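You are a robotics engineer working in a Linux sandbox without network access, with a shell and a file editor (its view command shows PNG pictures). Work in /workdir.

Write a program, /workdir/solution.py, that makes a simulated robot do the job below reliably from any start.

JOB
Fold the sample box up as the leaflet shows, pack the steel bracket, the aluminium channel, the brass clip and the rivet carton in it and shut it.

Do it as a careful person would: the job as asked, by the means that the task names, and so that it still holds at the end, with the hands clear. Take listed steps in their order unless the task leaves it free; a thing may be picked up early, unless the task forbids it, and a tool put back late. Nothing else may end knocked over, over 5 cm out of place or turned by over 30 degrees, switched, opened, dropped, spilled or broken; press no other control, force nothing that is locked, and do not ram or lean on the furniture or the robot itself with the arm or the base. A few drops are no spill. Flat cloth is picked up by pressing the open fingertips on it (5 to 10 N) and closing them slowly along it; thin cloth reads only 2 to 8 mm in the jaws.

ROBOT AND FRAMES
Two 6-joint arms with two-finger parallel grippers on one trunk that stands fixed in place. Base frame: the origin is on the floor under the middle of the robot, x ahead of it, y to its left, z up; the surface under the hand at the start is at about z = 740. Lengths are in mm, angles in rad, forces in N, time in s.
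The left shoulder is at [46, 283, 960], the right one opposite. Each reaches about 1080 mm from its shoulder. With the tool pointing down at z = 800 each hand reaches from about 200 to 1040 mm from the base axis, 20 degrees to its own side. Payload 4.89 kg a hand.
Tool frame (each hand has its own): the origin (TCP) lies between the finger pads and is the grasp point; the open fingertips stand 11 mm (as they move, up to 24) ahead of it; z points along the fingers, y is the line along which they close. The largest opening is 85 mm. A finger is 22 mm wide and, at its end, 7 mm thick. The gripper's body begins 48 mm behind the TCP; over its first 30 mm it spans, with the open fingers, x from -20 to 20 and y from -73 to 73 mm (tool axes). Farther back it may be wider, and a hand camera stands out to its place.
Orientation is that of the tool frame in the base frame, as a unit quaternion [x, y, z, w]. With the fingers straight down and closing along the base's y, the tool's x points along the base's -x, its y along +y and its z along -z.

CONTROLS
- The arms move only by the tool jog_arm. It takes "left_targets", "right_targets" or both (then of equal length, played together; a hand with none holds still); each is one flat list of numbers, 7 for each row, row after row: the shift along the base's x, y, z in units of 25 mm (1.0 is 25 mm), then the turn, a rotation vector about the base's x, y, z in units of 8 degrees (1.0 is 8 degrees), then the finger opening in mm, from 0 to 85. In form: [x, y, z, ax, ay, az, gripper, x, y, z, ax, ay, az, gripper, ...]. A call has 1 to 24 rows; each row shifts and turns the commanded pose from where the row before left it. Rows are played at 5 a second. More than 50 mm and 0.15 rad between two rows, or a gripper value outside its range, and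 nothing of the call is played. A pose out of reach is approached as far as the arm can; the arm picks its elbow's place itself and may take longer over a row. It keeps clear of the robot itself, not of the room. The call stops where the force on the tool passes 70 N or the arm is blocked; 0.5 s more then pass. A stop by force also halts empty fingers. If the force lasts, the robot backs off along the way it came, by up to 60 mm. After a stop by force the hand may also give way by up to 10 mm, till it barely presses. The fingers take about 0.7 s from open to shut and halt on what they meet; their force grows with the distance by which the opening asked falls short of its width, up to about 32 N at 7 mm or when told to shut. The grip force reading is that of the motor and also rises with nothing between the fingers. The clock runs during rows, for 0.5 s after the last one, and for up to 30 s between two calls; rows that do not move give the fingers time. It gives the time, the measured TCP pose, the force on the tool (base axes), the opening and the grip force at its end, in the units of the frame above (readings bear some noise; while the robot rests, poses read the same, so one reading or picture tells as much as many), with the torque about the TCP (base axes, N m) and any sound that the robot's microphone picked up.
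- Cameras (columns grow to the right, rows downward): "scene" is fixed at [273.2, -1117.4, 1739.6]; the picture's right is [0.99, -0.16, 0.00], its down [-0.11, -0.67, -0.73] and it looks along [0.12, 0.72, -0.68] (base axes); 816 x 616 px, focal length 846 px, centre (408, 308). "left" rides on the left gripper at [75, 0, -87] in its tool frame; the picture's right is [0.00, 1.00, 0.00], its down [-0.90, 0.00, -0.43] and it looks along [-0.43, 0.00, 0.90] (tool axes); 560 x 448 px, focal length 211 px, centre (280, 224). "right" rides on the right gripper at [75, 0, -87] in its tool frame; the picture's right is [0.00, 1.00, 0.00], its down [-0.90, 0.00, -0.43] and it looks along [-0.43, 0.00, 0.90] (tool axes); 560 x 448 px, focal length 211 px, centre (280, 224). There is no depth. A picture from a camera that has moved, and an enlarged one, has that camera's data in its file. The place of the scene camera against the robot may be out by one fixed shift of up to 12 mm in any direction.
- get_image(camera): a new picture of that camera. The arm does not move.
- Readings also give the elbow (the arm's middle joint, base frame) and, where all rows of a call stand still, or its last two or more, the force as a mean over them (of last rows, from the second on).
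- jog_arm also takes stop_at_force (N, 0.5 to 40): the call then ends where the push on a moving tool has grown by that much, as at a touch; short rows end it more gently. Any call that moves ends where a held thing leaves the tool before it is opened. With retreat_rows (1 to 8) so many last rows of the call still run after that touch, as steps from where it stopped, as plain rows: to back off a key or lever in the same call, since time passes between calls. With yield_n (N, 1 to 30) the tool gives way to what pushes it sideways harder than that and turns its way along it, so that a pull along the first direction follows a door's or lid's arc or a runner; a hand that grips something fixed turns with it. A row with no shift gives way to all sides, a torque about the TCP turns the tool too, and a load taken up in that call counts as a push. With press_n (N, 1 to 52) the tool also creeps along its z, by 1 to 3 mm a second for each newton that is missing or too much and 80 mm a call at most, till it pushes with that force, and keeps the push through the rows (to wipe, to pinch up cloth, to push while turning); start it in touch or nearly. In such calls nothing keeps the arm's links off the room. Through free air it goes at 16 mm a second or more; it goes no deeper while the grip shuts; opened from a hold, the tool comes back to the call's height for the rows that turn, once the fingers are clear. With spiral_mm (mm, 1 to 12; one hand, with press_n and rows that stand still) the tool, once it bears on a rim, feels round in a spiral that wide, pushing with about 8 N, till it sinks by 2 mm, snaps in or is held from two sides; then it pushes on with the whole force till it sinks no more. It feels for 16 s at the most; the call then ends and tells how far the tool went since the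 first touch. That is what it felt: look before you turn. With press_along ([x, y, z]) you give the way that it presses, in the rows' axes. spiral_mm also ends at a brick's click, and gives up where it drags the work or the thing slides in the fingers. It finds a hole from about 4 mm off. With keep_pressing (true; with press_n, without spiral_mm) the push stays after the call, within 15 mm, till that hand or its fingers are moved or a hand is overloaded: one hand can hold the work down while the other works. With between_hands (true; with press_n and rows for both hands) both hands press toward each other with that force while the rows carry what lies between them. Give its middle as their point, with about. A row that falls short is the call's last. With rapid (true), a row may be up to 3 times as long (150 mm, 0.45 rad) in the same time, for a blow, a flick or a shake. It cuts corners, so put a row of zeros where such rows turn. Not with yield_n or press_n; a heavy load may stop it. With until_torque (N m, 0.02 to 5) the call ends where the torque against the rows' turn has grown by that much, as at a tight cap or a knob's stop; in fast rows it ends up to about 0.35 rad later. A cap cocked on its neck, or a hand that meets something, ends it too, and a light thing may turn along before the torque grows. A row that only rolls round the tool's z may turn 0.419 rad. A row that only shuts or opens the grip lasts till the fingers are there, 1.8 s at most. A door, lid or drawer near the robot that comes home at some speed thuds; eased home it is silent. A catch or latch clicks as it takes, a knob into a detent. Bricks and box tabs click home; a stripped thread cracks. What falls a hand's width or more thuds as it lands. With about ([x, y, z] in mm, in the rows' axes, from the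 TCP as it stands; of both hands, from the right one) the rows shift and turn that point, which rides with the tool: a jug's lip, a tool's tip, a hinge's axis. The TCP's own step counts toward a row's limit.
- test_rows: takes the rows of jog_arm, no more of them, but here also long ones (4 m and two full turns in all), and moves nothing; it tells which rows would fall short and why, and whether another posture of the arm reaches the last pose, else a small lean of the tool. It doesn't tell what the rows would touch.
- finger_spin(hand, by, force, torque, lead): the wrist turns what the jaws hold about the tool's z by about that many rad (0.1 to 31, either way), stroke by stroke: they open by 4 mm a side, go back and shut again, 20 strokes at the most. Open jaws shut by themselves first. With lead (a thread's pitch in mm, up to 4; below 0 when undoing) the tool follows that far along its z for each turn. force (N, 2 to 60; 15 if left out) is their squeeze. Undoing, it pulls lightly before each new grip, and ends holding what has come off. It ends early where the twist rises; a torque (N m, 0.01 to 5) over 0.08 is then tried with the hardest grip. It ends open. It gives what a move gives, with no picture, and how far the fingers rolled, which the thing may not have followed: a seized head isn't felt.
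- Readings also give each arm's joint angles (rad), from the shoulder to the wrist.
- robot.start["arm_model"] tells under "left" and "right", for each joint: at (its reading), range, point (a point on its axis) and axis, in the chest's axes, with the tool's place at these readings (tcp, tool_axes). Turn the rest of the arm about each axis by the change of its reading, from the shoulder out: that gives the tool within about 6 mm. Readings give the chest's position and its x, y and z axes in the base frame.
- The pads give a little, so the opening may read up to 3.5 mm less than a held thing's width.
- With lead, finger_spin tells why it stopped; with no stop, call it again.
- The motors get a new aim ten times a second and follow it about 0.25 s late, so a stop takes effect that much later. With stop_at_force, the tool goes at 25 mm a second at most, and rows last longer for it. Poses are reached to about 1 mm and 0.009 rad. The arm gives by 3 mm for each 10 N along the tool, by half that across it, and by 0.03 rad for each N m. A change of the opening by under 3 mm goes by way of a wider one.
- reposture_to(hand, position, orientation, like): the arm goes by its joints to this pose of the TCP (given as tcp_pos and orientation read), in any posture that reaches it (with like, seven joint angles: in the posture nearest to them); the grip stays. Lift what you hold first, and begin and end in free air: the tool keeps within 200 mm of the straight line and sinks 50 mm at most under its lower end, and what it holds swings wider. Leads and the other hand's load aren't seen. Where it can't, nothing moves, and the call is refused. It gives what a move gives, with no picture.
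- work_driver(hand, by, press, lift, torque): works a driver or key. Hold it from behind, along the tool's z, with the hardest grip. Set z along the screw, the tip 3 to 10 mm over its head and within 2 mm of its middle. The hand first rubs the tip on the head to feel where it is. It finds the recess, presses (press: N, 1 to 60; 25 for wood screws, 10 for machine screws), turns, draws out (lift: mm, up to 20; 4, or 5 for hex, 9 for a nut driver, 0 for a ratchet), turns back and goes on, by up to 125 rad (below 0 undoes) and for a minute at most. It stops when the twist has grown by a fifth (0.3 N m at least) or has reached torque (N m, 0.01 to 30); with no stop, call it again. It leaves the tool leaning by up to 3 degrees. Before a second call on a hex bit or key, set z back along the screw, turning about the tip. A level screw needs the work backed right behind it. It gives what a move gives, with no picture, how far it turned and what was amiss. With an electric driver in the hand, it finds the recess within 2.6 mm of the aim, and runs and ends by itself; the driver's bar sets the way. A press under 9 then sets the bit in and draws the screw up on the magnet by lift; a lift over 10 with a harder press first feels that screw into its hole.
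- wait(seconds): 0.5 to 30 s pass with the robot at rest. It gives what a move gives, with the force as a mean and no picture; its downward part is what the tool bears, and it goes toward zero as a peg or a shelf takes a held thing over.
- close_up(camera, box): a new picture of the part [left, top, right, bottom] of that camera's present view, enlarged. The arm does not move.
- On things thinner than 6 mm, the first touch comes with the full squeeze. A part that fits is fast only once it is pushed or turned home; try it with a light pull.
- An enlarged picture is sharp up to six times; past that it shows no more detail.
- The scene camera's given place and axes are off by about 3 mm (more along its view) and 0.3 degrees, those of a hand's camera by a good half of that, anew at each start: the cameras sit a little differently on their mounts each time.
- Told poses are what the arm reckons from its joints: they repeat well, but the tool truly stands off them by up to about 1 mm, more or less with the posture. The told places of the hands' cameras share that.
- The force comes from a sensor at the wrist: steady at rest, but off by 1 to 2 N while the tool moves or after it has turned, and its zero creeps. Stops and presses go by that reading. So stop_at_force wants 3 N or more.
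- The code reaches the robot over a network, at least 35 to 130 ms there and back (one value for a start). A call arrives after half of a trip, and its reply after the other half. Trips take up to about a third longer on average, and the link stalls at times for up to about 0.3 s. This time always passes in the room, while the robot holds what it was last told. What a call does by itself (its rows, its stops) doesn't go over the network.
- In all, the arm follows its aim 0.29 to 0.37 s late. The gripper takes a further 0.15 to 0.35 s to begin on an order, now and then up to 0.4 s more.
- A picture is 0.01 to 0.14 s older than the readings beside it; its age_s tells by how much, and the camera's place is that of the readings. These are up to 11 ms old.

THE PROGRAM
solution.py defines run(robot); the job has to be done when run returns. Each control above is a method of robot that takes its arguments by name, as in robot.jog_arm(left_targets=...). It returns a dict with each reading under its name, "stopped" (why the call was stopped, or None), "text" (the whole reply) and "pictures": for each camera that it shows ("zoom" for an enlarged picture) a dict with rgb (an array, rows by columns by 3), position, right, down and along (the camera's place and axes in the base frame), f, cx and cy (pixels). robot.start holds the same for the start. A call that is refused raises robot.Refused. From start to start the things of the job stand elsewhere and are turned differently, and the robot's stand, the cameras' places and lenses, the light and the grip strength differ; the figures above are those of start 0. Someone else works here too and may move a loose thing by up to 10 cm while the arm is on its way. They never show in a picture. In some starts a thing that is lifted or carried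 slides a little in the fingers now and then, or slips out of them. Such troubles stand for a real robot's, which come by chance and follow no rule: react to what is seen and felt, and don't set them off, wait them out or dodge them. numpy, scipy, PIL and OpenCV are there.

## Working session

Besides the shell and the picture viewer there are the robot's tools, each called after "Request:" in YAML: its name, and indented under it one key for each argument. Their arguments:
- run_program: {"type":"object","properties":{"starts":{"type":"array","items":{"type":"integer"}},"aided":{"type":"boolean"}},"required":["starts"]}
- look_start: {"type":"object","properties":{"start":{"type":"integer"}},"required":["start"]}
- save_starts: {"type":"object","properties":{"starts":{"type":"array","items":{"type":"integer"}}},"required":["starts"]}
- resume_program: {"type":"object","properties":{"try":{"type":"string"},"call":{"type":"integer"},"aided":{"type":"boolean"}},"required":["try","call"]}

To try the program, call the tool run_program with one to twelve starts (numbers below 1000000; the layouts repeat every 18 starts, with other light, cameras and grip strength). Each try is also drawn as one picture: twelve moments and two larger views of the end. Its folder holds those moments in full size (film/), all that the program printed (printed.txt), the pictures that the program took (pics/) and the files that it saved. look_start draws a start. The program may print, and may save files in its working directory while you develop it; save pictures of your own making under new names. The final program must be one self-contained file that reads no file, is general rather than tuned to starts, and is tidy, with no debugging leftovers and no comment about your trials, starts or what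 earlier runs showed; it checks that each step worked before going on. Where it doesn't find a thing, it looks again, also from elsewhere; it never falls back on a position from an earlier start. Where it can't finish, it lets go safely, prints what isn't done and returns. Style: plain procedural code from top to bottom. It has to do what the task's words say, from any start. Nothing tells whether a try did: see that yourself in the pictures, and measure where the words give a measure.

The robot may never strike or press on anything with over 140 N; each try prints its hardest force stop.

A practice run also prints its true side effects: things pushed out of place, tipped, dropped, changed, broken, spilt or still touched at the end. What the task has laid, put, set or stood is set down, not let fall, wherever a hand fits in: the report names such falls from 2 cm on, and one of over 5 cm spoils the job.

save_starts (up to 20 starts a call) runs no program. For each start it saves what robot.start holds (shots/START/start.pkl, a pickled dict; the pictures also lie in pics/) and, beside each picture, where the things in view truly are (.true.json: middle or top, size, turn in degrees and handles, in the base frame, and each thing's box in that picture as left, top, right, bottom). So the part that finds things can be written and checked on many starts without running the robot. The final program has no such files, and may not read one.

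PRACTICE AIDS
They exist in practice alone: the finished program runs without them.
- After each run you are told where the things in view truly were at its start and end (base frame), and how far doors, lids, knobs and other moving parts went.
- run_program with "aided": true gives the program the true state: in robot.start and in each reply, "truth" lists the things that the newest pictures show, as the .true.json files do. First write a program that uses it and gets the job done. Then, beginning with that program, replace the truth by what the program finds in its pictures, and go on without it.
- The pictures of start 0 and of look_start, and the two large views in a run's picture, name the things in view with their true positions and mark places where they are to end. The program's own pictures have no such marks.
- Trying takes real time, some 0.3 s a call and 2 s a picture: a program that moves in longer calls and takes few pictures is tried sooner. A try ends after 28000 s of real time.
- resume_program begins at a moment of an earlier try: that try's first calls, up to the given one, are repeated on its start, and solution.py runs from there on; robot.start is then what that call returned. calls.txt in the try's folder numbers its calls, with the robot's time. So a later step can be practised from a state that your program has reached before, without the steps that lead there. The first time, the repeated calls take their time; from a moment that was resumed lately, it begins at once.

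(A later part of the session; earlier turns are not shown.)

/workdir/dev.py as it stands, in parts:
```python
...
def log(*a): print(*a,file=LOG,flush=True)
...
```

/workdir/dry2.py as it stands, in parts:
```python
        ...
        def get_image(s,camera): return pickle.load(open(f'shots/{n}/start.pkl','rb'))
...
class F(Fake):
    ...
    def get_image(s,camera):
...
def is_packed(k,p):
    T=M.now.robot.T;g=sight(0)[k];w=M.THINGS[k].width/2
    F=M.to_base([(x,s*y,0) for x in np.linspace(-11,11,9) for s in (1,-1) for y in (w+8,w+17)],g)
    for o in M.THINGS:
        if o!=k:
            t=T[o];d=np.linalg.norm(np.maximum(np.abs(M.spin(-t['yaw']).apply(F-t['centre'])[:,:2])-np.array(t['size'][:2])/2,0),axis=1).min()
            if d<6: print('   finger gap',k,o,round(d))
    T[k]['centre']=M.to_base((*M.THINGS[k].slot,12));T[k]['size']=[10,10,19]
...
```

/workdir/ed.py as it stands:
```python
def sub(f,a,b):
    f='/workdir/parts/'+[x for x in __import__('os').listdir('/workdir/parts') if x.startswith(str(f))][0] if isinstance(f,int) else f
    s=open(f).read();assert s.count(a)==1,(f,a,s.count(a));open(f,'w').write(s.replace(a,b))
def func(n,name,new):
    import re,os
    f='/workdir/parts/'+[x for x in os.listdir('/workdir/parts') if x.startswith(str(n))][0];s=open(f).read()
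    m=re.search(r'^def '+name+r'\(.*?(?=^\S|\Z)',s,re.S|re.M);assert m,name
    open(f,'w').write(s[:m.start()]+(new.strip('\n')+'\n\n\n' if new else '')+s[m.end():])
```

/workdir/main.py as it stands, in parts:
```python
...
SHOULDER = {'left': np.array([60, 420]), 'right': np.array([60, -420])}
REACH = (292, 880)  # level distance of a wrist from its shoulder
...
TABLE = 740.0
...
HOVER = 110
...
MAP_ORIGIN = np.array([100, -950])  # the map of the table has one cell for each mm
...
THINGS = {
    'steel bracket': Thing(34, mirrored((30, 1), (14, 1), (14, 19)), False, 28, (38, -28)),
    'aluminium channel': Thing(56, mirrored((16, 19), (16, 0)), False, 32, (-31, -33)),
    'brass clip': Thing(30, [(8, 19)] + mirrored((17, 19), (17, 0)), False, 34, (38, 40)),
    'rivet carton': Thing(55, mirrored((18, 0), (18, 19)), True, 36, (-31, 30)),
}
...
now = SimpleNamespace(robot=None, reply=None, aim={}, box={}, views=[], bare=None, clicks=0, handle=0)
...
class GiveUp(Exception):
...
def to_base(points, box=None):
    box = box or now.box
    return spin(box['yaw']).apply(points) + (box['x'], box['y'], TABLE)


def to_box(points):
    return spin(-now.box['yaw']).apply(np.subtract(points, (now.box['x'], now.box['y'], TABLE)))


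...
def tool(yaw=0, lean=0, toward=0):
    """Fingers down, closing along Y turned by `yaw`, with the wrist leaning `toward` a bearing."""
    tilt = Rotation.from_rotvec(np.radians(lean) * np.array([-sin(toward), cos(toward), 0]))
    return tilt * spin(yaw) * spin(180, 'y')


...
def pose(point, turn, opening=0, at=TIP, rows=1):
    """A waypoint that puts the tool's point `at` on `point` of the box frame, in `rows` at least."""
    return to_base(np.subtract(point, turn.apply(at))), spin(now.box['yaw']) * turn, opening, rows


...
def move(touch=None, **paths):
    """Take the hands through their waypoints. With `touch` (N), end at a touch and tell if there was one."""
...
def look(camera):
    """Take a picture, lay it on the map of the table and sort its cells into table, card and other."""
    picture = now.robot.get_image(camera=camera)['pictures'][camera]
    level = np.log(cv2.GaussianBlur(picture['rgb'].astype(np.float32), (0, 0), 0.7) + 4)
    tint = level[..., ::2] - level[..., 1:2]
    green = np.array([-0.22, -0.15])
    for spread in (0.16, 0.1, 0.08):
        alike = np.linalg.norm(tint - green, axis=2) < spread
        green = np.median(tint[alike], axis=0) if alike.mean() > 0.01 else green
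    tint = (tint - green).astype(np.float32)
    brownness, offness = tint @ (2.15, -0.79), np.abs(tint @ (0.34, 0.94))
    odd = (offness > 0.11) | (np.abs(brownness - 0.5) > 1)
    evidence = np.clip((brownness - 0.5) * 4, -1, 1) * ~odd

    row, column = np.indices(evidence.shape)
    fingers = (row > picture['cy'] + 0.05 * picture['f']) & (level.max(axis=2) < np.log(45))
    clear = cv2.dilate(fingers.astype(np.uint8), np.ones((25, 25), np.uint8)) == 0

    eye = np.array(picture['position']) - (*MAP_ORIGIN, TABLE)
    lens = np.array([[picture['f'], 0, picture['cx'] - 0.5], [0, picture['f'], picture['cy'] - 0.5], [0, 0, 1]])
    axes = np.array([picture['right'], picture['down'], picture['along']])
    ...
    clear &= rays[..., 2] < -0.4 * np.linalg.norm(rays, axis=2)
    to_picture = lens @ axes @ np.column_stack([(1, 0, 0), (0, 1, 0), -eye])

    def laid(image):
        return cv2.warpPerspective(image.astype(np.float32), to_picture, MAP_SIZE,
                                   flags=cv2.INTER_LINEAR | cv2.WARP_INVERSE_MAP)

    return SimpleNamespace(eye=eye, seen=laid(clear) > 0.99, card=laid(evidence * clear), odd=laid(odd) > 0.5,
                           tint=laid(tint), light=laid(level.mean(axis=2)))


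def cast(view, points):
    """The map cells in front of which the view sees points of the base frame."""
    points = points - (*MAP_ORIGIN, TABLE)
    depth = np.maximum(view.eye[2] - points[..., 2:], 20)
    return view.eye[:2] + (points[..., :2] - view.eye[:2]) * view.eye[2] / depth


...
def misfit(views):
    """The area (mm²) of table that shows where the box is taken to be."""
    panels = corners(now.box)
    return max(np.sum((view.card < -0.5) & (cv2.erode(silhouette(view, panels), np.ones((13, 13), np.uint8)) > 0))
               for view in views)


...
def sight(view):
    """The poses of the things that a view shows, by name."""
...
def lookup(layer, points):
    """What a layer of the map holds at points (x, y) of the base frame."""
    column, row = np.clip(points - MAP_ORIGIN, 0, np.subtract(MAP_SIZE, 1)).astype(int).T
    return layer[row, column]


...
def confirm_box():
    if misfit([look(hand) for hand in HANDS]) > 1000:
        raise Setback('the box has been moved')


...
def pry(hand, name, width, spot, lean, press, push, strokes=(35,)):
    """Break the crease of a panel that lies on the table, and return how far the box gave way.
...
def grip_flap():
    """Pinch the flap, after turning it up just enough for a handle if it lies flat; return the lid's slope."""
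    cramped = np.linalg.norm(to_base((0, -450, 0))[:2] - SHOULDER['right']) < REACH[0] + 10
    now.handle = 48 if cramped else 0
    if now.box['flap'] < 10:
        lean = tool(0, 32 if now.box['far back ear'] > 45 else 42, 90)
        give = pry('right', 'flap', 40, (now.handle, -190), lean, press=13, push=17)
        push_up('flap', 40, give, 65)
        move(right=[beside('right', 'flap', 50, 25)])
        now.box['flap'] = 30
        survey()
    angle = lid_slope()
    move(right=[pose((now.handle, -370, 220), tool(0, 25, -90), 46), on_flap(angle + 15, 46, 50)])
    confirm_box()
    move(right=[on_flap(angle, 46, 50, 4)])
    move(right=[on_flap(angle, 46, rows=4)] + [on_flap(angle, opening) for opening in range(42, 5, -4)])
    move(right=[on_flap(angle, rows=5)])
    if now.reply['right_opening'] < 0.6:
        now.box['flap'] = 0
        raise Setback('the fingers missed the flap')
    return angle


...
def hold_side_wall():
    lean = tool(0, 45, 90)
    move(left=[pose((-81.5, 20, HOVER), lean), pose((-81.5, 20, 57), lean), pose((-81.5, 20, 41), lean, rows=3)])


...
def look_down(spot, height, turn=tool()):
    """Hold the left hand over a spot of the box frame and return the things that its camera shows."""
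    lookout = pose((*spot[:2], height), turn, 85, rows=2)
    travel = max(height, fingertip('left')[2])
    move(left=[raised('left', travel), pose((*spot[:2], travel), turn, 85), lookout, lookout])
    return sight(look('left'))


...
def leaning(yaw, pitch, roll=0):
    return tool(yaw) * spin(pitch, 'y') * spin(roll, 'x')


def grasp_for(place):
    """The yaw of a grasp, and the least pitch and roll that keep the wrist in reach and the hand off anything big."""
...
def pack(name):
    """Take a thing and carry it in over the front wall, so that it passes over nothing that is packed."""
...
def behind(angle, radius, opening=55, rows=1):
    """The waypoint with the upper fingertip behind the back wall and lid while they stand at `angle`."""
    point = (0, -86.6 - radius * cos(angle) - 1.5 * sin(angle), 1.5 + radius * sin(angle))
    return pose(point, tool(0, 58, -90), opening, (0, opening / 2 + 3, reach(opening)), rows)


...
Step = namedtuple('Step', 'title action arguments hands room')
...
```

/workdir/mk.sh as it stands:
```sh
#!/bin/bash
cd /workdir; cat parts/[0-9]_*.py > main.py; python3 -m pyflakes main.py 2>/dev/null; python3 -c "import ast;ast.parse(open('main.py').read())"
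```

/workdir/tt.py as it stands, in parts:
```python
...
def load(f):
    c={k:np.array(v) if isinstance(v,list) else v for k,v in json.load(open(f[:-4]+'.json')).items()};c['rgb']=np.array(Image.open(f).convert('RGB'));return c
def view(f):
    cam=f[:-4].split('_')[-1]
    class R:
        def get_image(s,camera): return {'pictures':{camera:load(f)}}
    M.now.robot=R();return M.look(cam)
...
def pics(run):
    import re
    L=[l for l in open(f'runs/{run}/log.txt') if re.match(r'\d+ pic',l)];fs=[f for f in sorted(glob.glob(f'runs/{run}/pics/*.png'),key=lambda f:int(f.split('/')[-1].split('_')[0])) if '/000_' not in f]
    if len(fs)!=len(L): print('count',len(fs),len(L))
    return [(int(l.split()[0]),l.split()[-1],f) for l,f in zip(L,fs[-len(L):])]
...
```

```bash
cd /workdir && cat parts/6_pack.py parts/7_run.py; cat dry2.py d.sh sum.sh step.sh tt.py
```

```text
# ---------------------------------------------------------------- packing

def look_down(spot, height, turn=tool()):
    """Hold the left hand over a spot of the box frame and return the things that its camera shows."""
    lookout = pose((*spot[:2], height), turn, 85, rows=2)
    travel = max(height, fingertip('left')[2])
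    move(left=[raised('left', travel), pose((*spot[:2], travel), turn, 85), lookout, lookout])
    return sight(look('left'))


def spot_of(place):
    return to_box((place['x'], place['y'], TABLE))


def leaning(yaw, pitch, roll=0):
    return tool(yaw) * spin(pitch, 'y') * spin(roll, 'x')


def grasp_for(place):
    """The yaw of a grasp, and the least pitch and roll that keep the wrist in reach and the hand off anything big."""
    yaw = (place['yaw'] - now.box['yaw'] + 90) % 180 - 90
    big = cv2.morphologyEx(np.uint8(table_top() & ~now.bare), cv2.MORPH_OPEN, np.ones((81, 81), np.uint8))
    room = distance_inside(big == 0)

    def cost(grasp):
        parts = leaning(*grasp).apply([(0, 0, -266), (100, 0, -122), (-100, 0, -122)])
        wrist, *cameras = to_base(spot_of(place) + parts)[:, :2]
        stretch = np.linalg.norm(wrist - SHOULDER['left'])
        strain = max(REACH[0] + 5 - stretch, stretch - REACH[1], 0)
        crowding = np.maximum(25 - lookup(room, cameras), 0).sum()
        return (grasp[1] / 10) ** 2 + (grasp[2] / 4) ** 2 + strain + crowding / 6

    return min(product([yaw], range(-20, 21, 2), range(-20, 21, 2)), key=cost)


def hover_over(name):
    """Search for a thing and bring the left hand right over it; return the thing's pose."""
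    for x, y in ((420, 250), (600, 250), (now.box['x'] + 40, 30), (360, 100), (360, 380), (680, 330)):
        place = look_down(to_box((x, now.box['y'] + y, TABLE)), 280).get(name)
        for _ in range(4):
            if place is None:
                break
            spot = spot_of(place)
            place = look_down(spot, HOVER, leaning(*grasp_for(place))).get(name)
            if place and np.linalg.norm(spot_of(place) - spot) < 8:
                return place
    raise Setback(f'the {name} is not to be seen')


def pack(name):
    """Take a thing and carry it in over the front wall, so that it passes over nothing that is packed."""
    thing = THINGS[name]
    place = hover_over(name)
    spot, (yaw, pitch, roll) = spot_of(place), grasp_for(place)
    taking, placing = leaning(yaw, pitch, roll), leaning(0, pitch)
    wide, tight = thing.width + 16, thing.width - 12
    low = 5 + 11 * sin(abs(pitch)) + 25 * sin(abs(roll))

    def over(point, z, turn, opening, rows=1):
        return pose((*point[:2], z), turn, opening, (0, 0, reach(thing.width)), rows)

    def carry(*path, touch=None):
        move(left=path, touch=touch)
        if now.reply['left_opening'] < tight + 2:
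            raise Setback(f'the {name} is not in the fingers')

    move(left=[over(spot, HOVER, taking, wide, 3), over(spot, 55, taking, wide, 3)])
    if move(left=[over(spot, low, taking, wide)], touch=8) and fingertip('left')[2] > low + 4:
        raise Setback(f'the fingers do not fit round the {name}')
    carry(over(spot, low, taking, tight, 6))
    carry(over(spot, low + 68, taking, tight, 4))
    carry(over((thing.slot[0], 130), low + 68, placing, tight), over(thing.slot, low + 68, placing, tight))
    carry(over(thing.slot, low + 21, placing, tight, 3))
    carry(over(thing.slot, low + CARD - 1, placing, tight), touch=6)
    position, turn, _ = now.aim['left']
    move(left=[(position, turn, thing.width + 8, 5), (position + 70 * UP, turn, thing.width + 8, 4)])
    return is_packed(name, look_down((40, 0), HOVER + 15))


def is_packed(name, places):
    return name in places and np.abs(spot_of(places[name])).max() < 52


# ---------------------------------------------------------------- shutting

def behind(angle, radius, opening=55, rows=1):
    """The waypoint with the upper fingertip behind the back wall and lid while they stand at `angle`."""
    point = (0, -86.6 - radius * cos(angle) - 1.5 * sin(angle), 1.5 + radius * sin(angle))
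    return pose(point, tool(0, 58, -90), opening, (0, opening / 2 + 3, reach(opening)), rows)


def cupping(gape, rows=1):
    """The waypoint with one finger holding the back wall upright and the other bearing the lid down to `gape`."""
    y, z = 50 * cos(gape) - 1.5 * sin(gape), 50 * sin(gape) + 1.5 * cos(gape)
    lean = min(58, np.degrees(np.arccos((y + 1.5) / 57)))
    return pose((0, y - 85.1, z + 49.6), tool(0, lean, -90), 55, (0, 29.5, reach(55)), rows)


def at_front(y, z, lean=35, rows=1):
    return pose((0, y, z), tool(0, lean, 90), at=TIP + (0, -4, 0), rows=rows)


def lower_lid():
    """Raise the lid from behind, crease it while the box is held down, and bring it nearly shut."""
    move(right=[pose((0, -370, 220), tool(0, 30, -90)), behind(25, 290, 0)])
    confirm_box()
    hold_side_wall()
    move(right=[behind(2.5, 260, 0), behind(3.5, 188, 0, 5)] + [behind(angle, 188, 0, 2) for angle in (12, 21, 30)])
    move(right=[behind(40, 185), behind(50, 180), behind(60, 175), behind(70, 160), behind(76, 135), behind(82, 110),
                behind(88, 100)])
    move(right=[cupping(gape) for gape in (90, 80, 70, 62, 55)])
    move(right=[cupping(70), cupping(90)] + [behind(angle, 100) for angle in (75, 60, 45)])
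    move(left=[raised('left', 80, 3), pose((-70, 115, 70), tool(0, 58, 90)), at_front(105, 38, 58),
               at_front(88.5, 36, 58, 3)])
    move(right=[behind(angle, 100) for angle in (55, 65, 75, 85)])
    move(right=[cupping(gape) for gape in (90, 80, 70, 62, 55, 48, 41, 34, 27, 21, 16)])


def tuck_flap():
    move(left=[at_front(125, 36, 58, 2), at_front(125, 90), at_front(99, 84), at_front(86, 72, rows=2),
               at_front(69, 68, rows=3)])
    move(left=[at_front(71, 58, rows=3)], right=[cupping(11)])
    move(left=[at_front(90, 60, rows=2), at_front(95, 100)])
    move(right=[cupping(7, 2), cupping(3, 2)])


def lid_gape():
    return 180 - now.box['back wall'] - now.box['lid']


def shut():
    """Bring the lid down with its flap behind the front wall, and press it flush."""
    if lid_gape() > 10:
        lower_lid()
        tuck_flap()
    move(left=[at_front(55, 110), at_front(55, 66, rows=3), at_front(55, 55.5, rows=3)])
    now.box.update(dict.fromkeys(PANELS, 90))
    stand_back()
    wait(30)
    survey('lid', 'back wall')
    return abs(lid_gape()) < 8 and now.box['back wall'] > 75


# ---------------------------------------------------------------- the job

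# `hands` are the places (X, Y) that are hardest to reach for the left and the right hand;
# `room` lists circles (X, Y, radius) that have to be free of other things.
Step = namedtuple('Step', 'title action arguments hands room')
STEPS = [
    Step('fold up the far side', fold_side, ['far'], [(-90, 150), (146, 0)], [(130, 0, 85)]),
    Step('fold up the near side', fold_side, ['near'], [(90, 150), (-146, 0)], [(-140, 0, 30), (80, 65, 65)]),
    Step('fold in the far front ear', fold_ear, ['far', 'front'], [(147, 93), (0, -200)], [(120, 105, 72)]),
    Step('fold in the near front ear', fold_ear, ['near', 'front'], [(-147, 93), (0, -200)], [(-120, 105, 72)]),
    Step('fold and lock the front wall', fold_front, [], [(0, 204), (0, -200)], [(0, 195, 36)]),
    Step('fold in the far back ear', fold_ear, ['far', 'back'], [(0, 130), (147, -93)], [(120, -105, 72)]),
    Step('fold in the near back ear', fold_ear, ['near', 'back'], [(0, 130), (-147, -93)], [(-120, -105, 72)]),
    Step('fold up the back wall', raise_back, [], [(0, -57), (0, -354)], [(0, -370, 70)]),
    Step('fold in the far wing', fold_wing, ['far'], [(-83, -67), (134, -228)], [(115, -228, 87)]),
    Step('fold in the near wing', fold_wing, ['near'], [(83, -67), (-134, -228)], [(-128, -228, 30), (75, -155, 65)]),
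    Step('fold in the flap', fold_flap, [], [(0, -57), (0, -360)], [(0, -360, 50)]),
    *(Step('pack the ' + name, pack, [name], [(0, 0), (0, -200)], [(0, 45, 125), (0, -45, 125)]) for name in THINGS),
    Step('shut the box', shut, [], [(0, 130), (0, -350)], [(0, -400, 75)]),
]


def let_go():
    """Set down whatever a hand holds and loosen the fingers."""
    for hand in HANDS:
        position, turn, asked = now.aim[hand]
        opening = now.reply[hand + '_opening']
        if opening > asked + 2:
            move(**{hand: [(position - max(fingertip(hand)[2] - 4, 0) * UP, turn, asked, 1)]}, touch=5)
            move(**{hand: [(*now.aim[hand][:2], min(opening + 12, 85), 5)]})


def carry_out(steps):
    """Do the first of the steps, trying again while it has not worked."""
    step = steps[0]
    for _ in range(ATTEMPTS):
        try:
            make_room(steps)
            if step.action(*step.arguments):
                return
            print(f'Could not {step.title} yet.')
        except Setback as setback:
            print(f'Setback while trying to {step.title}: {setback}')
            let_go()
            survey()
    raise GiveUp(f'could not {step.title}')


def run(robot):
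    now.robot, now.reply, now.clicks = robot, robot.start, 0
    now.aim = {hand: (*measured(hand), 85) for hand in HANDS}
    steps = list(STEPS)
    try:
        find_box()
        survey()
        while steps:
            carry_out(steps)
            steps.pop(0)
        print('The box is folded, packed and shut.')
    except (GiveUp, Setback, robot.Refused) as reason:
        print(f'Stopped: {reason}. Not done:', ', '.join(step.title for step in steps))
        with suppress(Setback, robot.Refused):
            let_go()
            stand_back()
"dry run of main.py with drawn pictures"
import sys,json,os,numpy as np,cv2,pickle
from dry import Fake,things,LEAF
from scipy.spatial.transform import Rotation as Rot
import main as M
def edges(n):
    class R:
        def get_image(s,camera): return pickle.load(open(f'shots/{n}/start.pkl','rb'))
    M.now.robot=R();g=np.any([M.look(c).card<-0.5 for c in ('left','right','scene')],0)
    g=cv2.morphologyEx(np.uint8(g),cv2.MORPH_OPEN,np.ones((45,45),np.uint8))
    return 100+np.argmax(g.sum(0)>60)+2,-950+np.nonzero(g.sum(1)>100)[0].max()-2
class F(Fake):
    def __init__(s,n):
        super().__init__(n,warn=int(os.environ.get('W',12)));s.x0,s.y1=edges(n);b=s.T['sample box']
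        s.box0={**dict.fromkeys(M.PANELS,0),'x':b['centre'][0],'y':b['centre'][1],'yaw':b['yaw']%360-180};s.found=False
    def jog_arm(s,**k):
        touch=k.pop('stop_at_force',None);r=super().jog_arm(**k)
        r['right_opening']=max(r['right_opening'],2)
        r['left_opening']=r['left_opening']+(12 if 'left_targets' in k and sys._getframe(2).f_code.co_name=='carry' else 0)
        if touch==3:
            r['stopped']='as was asked'
            for h in M.HANDS:
                if h+'_targets' in k: r[h+'_tcp_pos']=r[h+'_tcp_pos']+(0,0,4)
        return r
    def get_image(s,camera):
        R=Rot.from_quat(s.r[camera+'_orientation']);c=dict(position=s.r[camera+'_tcp_pos']+R.apply([75,0,-87]),right=R.apply([0,1,0]),down=R.apply([-.903,0,-.43]),along=R.apply([-.43,0,.903]),f=211.2,cx=280.,cy=224.)
        im=np.full((448,560,3),120,np.uint8)
        def poly(P,col):
            P=np.array(P,float);P=np.vstack([a+(b-a)*np.linspace(0,1,40)[:,None] for a,b in zip(P,np.roll(P,1,0))]) if len(P)<20 else P
            d=P-c['position'];z=d@c['along'];d=d[z>15];z=z[z>15]
            if len(z)>2: cv2.fillConvexPoly(im,cv2.convexHull(np.int32(np.stack([280+211.2*(d@c['right'])/z,224+211.2*(d@c['down'])/z],1))),col)
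        poly([(s.x0,s.y1,740),(s.x0+700,s.y1,740),(s.x0+700,-1200,740),(s.x0,-1200,740)],(100,126,108))
        poly(s.leaf,(220,220,220))
        for p in M.corners(M.now.box if s.found else s.box0): poly(p,(182,150,110))
        for k,col in (('steel bracket',(130,130,135)),('aluminium channel',(200,200,200)),('brass clip',(200,160,50)),('rivet carton',(200,60,50))):
            t=s.T[k];poly(Rot.from_euler('z',t['yaw'],degrees=True).apply([(a*t['size'][0]/2,b*t['size'][1]/2,z*9.5) for a in (1,-1) for b in (1,-1) for z in (1,-1)])+t['centre'],col)
        return {'pictures':{camera:{**c,'rgb':im}}}
fb,bp=M.find_box,M.best_place
def find_box(): fb();M.now.robot.found=True
def best_place(needs):
    p=bp(needs)
    if p is not None: print('   move',np.round([M.now.box[k] for k in ('x','y','yaw')]),'->',np.round(p),needs[0].title)
    return p
def carry_out(s):
    M.now.clicks=2;M.make_room(s);s[0].action(*s[0].arguments)
M.find_box,M.best_place,M.carry_out=find_box,best_place,carry_out
M.confirm_box=lambda:None
M.zoom=lambda *a:None
def force(h):
    L=sys._getframe(1).f_locals
    return L['out']*20 if 'idle' in L else np.zeros(3)
M.force=force
ft=M.fit
M.fit=lambda v,b,a=():b if M.now.robot.found else ft(v,b,a)
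def sight(v):
    T=M.now.robot.T
    return {k:dict(x=T[k]['centre'][0],y=T[k]['centre'][1],yaw=T[k]['yaw']+(0 if 'carton' in k else 90)) for k in M.THINGS}
M.sight=sight
def is_packed(k,p):
    T=M.now.robot.T;g=sight(0)[k];w=M.THINGS[k].width/2
    F=M.to_base([(x,s*y,0) for x in np.linspace(-11,11,9) for s in (1,-1) for y in (w+8,w+17)],g)
    for o in M.THINGS:
        if o!=k:
            t=T[o];d=np.linalg.norm(np.maximum(np.abs(M.spin(-t['yaw']).apply(F-t['centre'])[:,:2])-np.array(t['size'][:2])/2,0),axis=1).min()
            if d<6: print('   finger gap',k,o,round(d))
    T[k]['centre']=M.to_base((*M.THINGS[k].slot,12));T[k]['size']=[10,10,19]
M.is_packed=is_packed
for n in map(int,sys.argv[1:]):
    f=F(n);print(n,'edge',f.x0,f.y1);M.run(f)
    seen={}
    for bad,where in f.log:
        for k,v in bad.items():
            key=(k,'<'.join(w for w in where.split('<') if not w.startswith(('move','jog','carry','run'))))
            kk=k+' '+key[1].split('<')[-1].split(':')[0];seen[kk]=min(v,seen.get(kk,99))
    print('   ',seen)
export OMP_NUM_THREADS=1
(python3 dry2.py 0 1 2 3 4 5 6 7 8 > /tmp/a.txt 2>&1 &  python3 dry2.py 9 10 11 12 13 14 15 16 17 > /tmp/b.txt 2>&1; wait); cat /tmp/a.txt /tmp/b.txt | grep -v -E "^The box|^ *\{\}" | sed 's/\. */ /g; s/fold \(in\|up\) the//'
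#!/bin/bash
for d in runs/$1*; do echo "== $d"; grep -E "PLAN|SAY|out of reach|^STEP|^SURVEY" $d/log.txt | sed -E 's/^STEP [0-9]+ (fold (up|in|and lock)|pack|shut) the /\n/; s/^SURVEY ([0-9]+) box\([^)]*\)/ #\1/; s/ tilt0//; s/(far|near) front ear:[0-9]+\/(89|90|91)//g; s/inner wall:90\/8[4-6]//; s/wall top:90\/9[4-6]//; s/flap:[0-9]+\/(29|3[0-3])//; s/ err\(-?[0-2]\.[0-9],-?[0-2]\.[0-9],-?0\.[0-9]\)//' | cut -c1-150 | tr '\n' ' ' | sed 's/  */ /g'; echo; done
#!/bin/bash
# step.sh run "title" nlines
awk -v t="$2" '/^STEP/{on=index($0,t)>0} on' runs/$1/log.txt | grep -v -E " pic |stand_back" | sed -E 's/<[a-z_:<0-9]+//; s/ g0\.[0-9]//g; s/ t[0-9]+//' | head -${3:-40}
import main as M,json,glob,numpy as np,cv2
from PIL import Image
def load(f):
    c={k:np.array(v) if isinstance(v,list) else v for k,v in json.load(open(f[:-4]+'.json')).items()};c['rgb']=np.array(Image.open(f).convert('RGB'));return c
def view(f):
    cam=f[:-4].split('_')[-1]
    class R:
        def get_image(s,camera): return {'pictures':{camera:load(f)}}
    M.now.robot=R();return M.look(cam)
def surveys(run):
    import re
    L=[l for l in open(f'runs/{run}/log.txt') if re.match(r'\d+ pic',l)];fs=[f for f in sorted(glob.glob(f'runs/{run}/pics/*.png'),key=lambda f:int(f.split('/')[-1].split('_')[0])) if '/000_' not in f][-len(L):]
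    P={int(l.split()[0]):f for l,f in zip(L,fs)}
    for s in json.load(open(f'runs/{run}/snap.json')): yield s,[P[s['n']-1],P[s['n']]]
def pics(run):
    import re
    L=[l for l in open(f'runs/{run}/log.txt') if re.match(r'\d+ pic',l)];fs=[f for f in sorted(glob.glob(f'runs/{run}/pics/*.png'),key=lambda f:int(f.split('/')[-1].split('_')[0])) if '/000_' not in f]
    if len(fs)!=len(L): print('count',len(fs),len(L))
    return [(int(l.split()[0]),l.split()[-1],f) for l,f in zip(L,fs[-len(L):])]
def show(f,c,half=130,k=1.5):
    v=view(f);w=np.s_[int(950+c[1]-half):int(950+c[1]+half),max(0,int(c[0]-100-half)):int(c[0]-100+half)]
    b=np.dstack([v.odd[w]*255,(v.card[w]+1)*127,v.seen[w]*128]).astype(np.uint8).transpose(1,0,2);n=int(260*k)
    return np.hstack([cv2.resize(load(f)['rgb'][60:320,150:410],(n,n),interpolation=cv2.INTER_CUBIC),cv2.resize(b,(n,n))])
```

```bash
cd /workdir && ls runs | tail -22 && cat > t_conf.py <<'E'
import main as M,json,sys,numpy as np,glob
from tt import *
import collections
R=collections.defaultdict(list)
for d in sorted(glob.glob('runs/047*')):
    run=d[5:];S=json.load(open(d+'/snap.json'));P=[p for p in pics(run) if 'confirm_box' in p[1]]
    for a,b in zip(P[::2],P[1::2]):
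        s=[s for s in S if s['n']<a[0]][-1];V=[view(a[2]),view(b[2])]
        M.now.box=dict(s['box']);m0=[M.misfit([v]) for v in V];ms=[]
        for dx,dy in((25,0),(-25,0),(0,25),(0,-25)):
            M.now.box={**s['box'],'x':s['box']['x']+dx,'y':s['box']['y']+dy};ms.append([M.misfit([v]) for v in V])
        R[a[1].split('<')[-1].split(':')[0]].append(m0+list(np.min(ms,0)))
for k,v in R.items():
    v=np.array(v);print(k,len(v),'normal max',v[:,:2].max(0),'shifted min',v[:,2:].min(0))
E
python3 t_conf.py
```

```text
037_start17
037_start3
038_start17
039_start3
040_start3
041_start12
041_start31
041_start34
041_start4
041_start7
042_start3
043_start3
044_start3
045_start18
045_start19
045_start20
045_start30
046_start4
047_start18
047_start19
047_start20
047_start30
make_room 12 normal max [41  0] shifted min [102   0]
fold_side 8 normal max [186  78] shifted min [612  66]
fold_ear 12 normal max [146  22] shifted min [355 309]
fold_front 3 normal max [21  0] shifted min [  0 134]
raise_back 3 normal max [0 0] shifted min [592 533]
fold_wing 6 normal max [  0 101] shifted min [398   0]
fold_flap 3 normal max [  0 136] shifted min [598   0]
shut 6 normal max [  36 2424] shifted min [178 122]
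```

```bash
cd /workdir && cat > e1.py <<'E'
from ed import *
sub(5,"""    cramped = np.linalg.norm(to_base((0, -450, 0))[:2] - SHOULDER['right']) < REACH[0] + 10
    now.handle = 48 if cramped else 0
    if now.box['flap'] < 10:
        lean = tool(0, 32 if now.box['far back ear'] > 45 else 42, 90)
        give = pry('right', 'flap', 40, (now.handle, -190), lean, press=13, push=17)
""","""    wrist = to_base((0, -450, 0))[:2]
    cramped = np.linalg.norm(wrist - SHOULDER['right']) < REACH[0] + 10 or to_base((0, -340, 0))[0] < 390
    now.handle = 48 if cramped else 0
    if now.box['flap'] < 10:
        give = pry('right', 'flap', 40, (now.handle, -190), tool(0, 32, 90), press=13, push=17)
""")
sub(6,"""    move(right=[pose((0, -370, 220), tool(0, 30, -90)), behind(25, 290, 0)])
    confirm_box()
    hold_side_wall()
    move(right=[behind(2.5, 260, 0), behind(3.5, 188, 0, 5)] + [behind(angle, 188, 0, 2) for angle in (12, 21, 30)])
""","""    move(right=[pose((0, -370, 220), tool(0, 30, -90))])
    confirm_box()
    hold_side_wall()
    move(right=[behind(25, 290, 0), behind(2.5, 260, 0), behind(3.5, 188, 0, 5)])
    move(right=[behind(angle, 188, 0, 2) for angle in (12, 21, 30)])
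""")
sub(3,"""    brownness, offness = tint @ (2.15, -0.79), np.abs(tint @ (0.34, 0.94))
    odd = (offness > 0.11) | (np.abs(brownness - 0.5) > 1)
""","""    brownness, offness, light = tint @ (2.15, -0.79), tint @ (0.34, 0.94), level.mean(axis=2)
    shade = np.clip(np.log(110) - light, 0, 1)  # card looks yellower in the shade
    odd = (offness > 0.11) | (offness < -0.11 - 0.2 * shade) | (brownness < -0.5) | (brownness > 1.5 + 0.4 * shade)
""")
sub(3,"light=laid(level.mean(axis=2)))","light=laid(light))")
E
python3 e1.py && ./mk.sh && cat > t_pack.py <<'E'
import main as M,json,sys,numpy as np,glob
from tt import *
for d in sorted(glob.glob('runs/04[1-7]*')):
    run=d[5:]
    try: S=json.load(open(d+'/snap.json'));P=[p for p in pics(run) if 'look_down' in p[1] and 'hover_over' not in p[1]]
    except Exception as e: continue
    for a in P:
        s=([S[0]]+[s for s in S if s['n']<a[0]])[-1];v=view(a[2]);M.now.box=s['box'];o=[]
        for k,t in M.THINGS.items():
            g=np.mgrid[-10:11:2,-10:11:2,12:13].reshape(3,-1).T+(*t.slot,0)
            c,r=M.cast(v,M.to_base(g)).round().astype(int).T;o.append((v.odd&v.seen)[r,c].mean())
        print(run,a[0],np.round(o,2),[k[:3] for k in M.sight(v)],a[2][-12:])
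E
python3 t_pack.py
```

```text
count 23 22
042_start3 18 [1. 0. 0. 0.] ['riv', 'ste'] 304_left.png
042_start3 33 [1. 1. 0. 0.] ['riv', 'ste', 'alu'] 320_left.png
042_start3 52 [1. 1. 1. 0.] ['riv', 'ste', 'alu'] 340_left.png
042_start3 71 [1.   1.   0.98 0.  ] ['riv', 'bra', 'alu', 'ste'] 360_left.png
count 7 6
count 21 20
044_start3 17 [1. 1. 1. 1.] ['bra', 'ste', 'alu', 'riv'] 392_left.png
047_start18 247 [1. 0. 0. 0.] ['bra', 'ste'] 286_left.png
047_start18 267 [1. 1. 0. 0.] ['bra', 'ste', 'alu'] 308_left.png
047_start18 281 [1. 1. 1. 0.] ['bra', 'alu', 'ste'] 323_left.png
047_start18 295 [1. 1. 1. 1.] ['bra', 'ste', 'alu', 'riv'] 338_left.png
047_start20 294 [1. 0. 0. 0.] ['ste'] 338_left.png
047_start20 308 [1. 1. 0. 0.] ['alu', 'ste'] 353_left.png
047_start20 322 [1. 1. 1. 0.] ['bra', 'ste', 'alu'] 368_left.png
047_start20 336 [1. 1. 1. 0.] ['bra', 'ste', 'alu'] 382_left.png
047_start20 350 [1. 1. 1. 0.] ['bra', 'ste', 'alu'] 397_left.png
047_start20 364 [1. 1. 1. 0.] ['bra', 'alu', 'ste'] 412_left.png
047_start20 378 [1. 1. 1. 1.] ['bra', 'ste', 'alu', 'riv'] 427_left.png
047_start30 249 [1. 0. 0. 0.] ['bra', 'ste'] 291_left.png
047_start30 263 [1. 1. 0. 0.] ['bra', 'ste', 'alu'] 306_left.png
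047_start30 277 [1.   1.   0.93 0.  ] ['bra', 'ste', 'alu'] 321_left.png
047_start30 291 [1.   1.   0.94 1.  ] ['bra', 'riv', 'ste', 'alu'] 336_left.png
```

```bash
cd /workdir && cat > e1.py <<'E'
from ed import *
sub(6,'''    """Hold the left hand over a spot of the box frame and return the things that its camera shows."""''','''    """Hold the left hand over a spot of the box frame and return its camera's view."""''')
sub(6,"    return sight(look('left'))\n","    return look('left')\n")
sub(6,"place = look_down(to_box((x, now.box['y'] + y, TABLE)), 280).get(name)","place = sight(look_down(to_box((x, now.box['y'] + y, TABLE)), 280)).get(name)")
sub(6,"place = look_down(spot, HOVER, leaning(*grasp_for(place))).get(name)","place = sight(look_down(spot, HOVER, leaning(*grasp_for(place)))).get(name)")
sub(6,"    return is_packed(name, look_down((40, 0), HOVER + 15))\n","    return name not in empty_slots()\n")
func(6,'is_packed','''
def empty_slots():
    """Look into the box and name the things whose places show only card."""
    view = look_down((40, 0), HOVER + 15)
    square = np.mgrid[-10:11:2, -10:11:2, 12:13].reshape(3, -1).T
    return [name for name, thing in THINGS.items()
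            if lookup(view.odd, MAP_ORIGIN + cast(view, to_base(square + (*thing.slot, 0)))).mean() < 0.5]


def check_contents():
    return all(pack(name) for name in empty_slots())
''')
sub(7,"""    Step('shut the box'""","""    Step('check the contents', check_contents, [], [(0, 0), (0, -200)], []),
    Step('shut the box'""")
s=open('dry2.py').read()
s=s.replace("def is_packed(k,p):\n","def is_packed():\n    k=sys._getframe(1).f_locals.get('name')\n    if not k: return []\n").replace("T[k]['size']=[10,10,19]\nM.is_packed=is_packed","T[k]['size']=[10,10,19];return []\nM.empty_slots=is_packed")
open('dry2.py','w').write(s)
sub('dev.py',"                log(t)\n","                log(t)\n                if k=='wait' and 'raise_back' in t and 'truth' in r: s.get_image(camera='scene')\n")
E
python3 e1.py && ./mk.sh && bash d.sh | grep -v move
```

```text
0 edge 221 268
1 edge 169 223
    {'leaf fold_side': 4, 'arms fold_ear': 6, 'self fold_ear': 8, 'leaf fold_wing': 10}
2 edge 244 276
3 edge 279 224
4 edge 375 273
5 edge 330 273
6 edge 337 178
7 edge 286 176
8 edge 243 317
9 edge 290 268
10 edge 242 371
11 edge 175 327
    {'self fold_ear': 9}
12 edge 329 327
    {'self make_room': 5}
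13 edge 185 326
14 edge 284 224
15 edge 385 270
16 edge 275 221
17 edge 279 282
```

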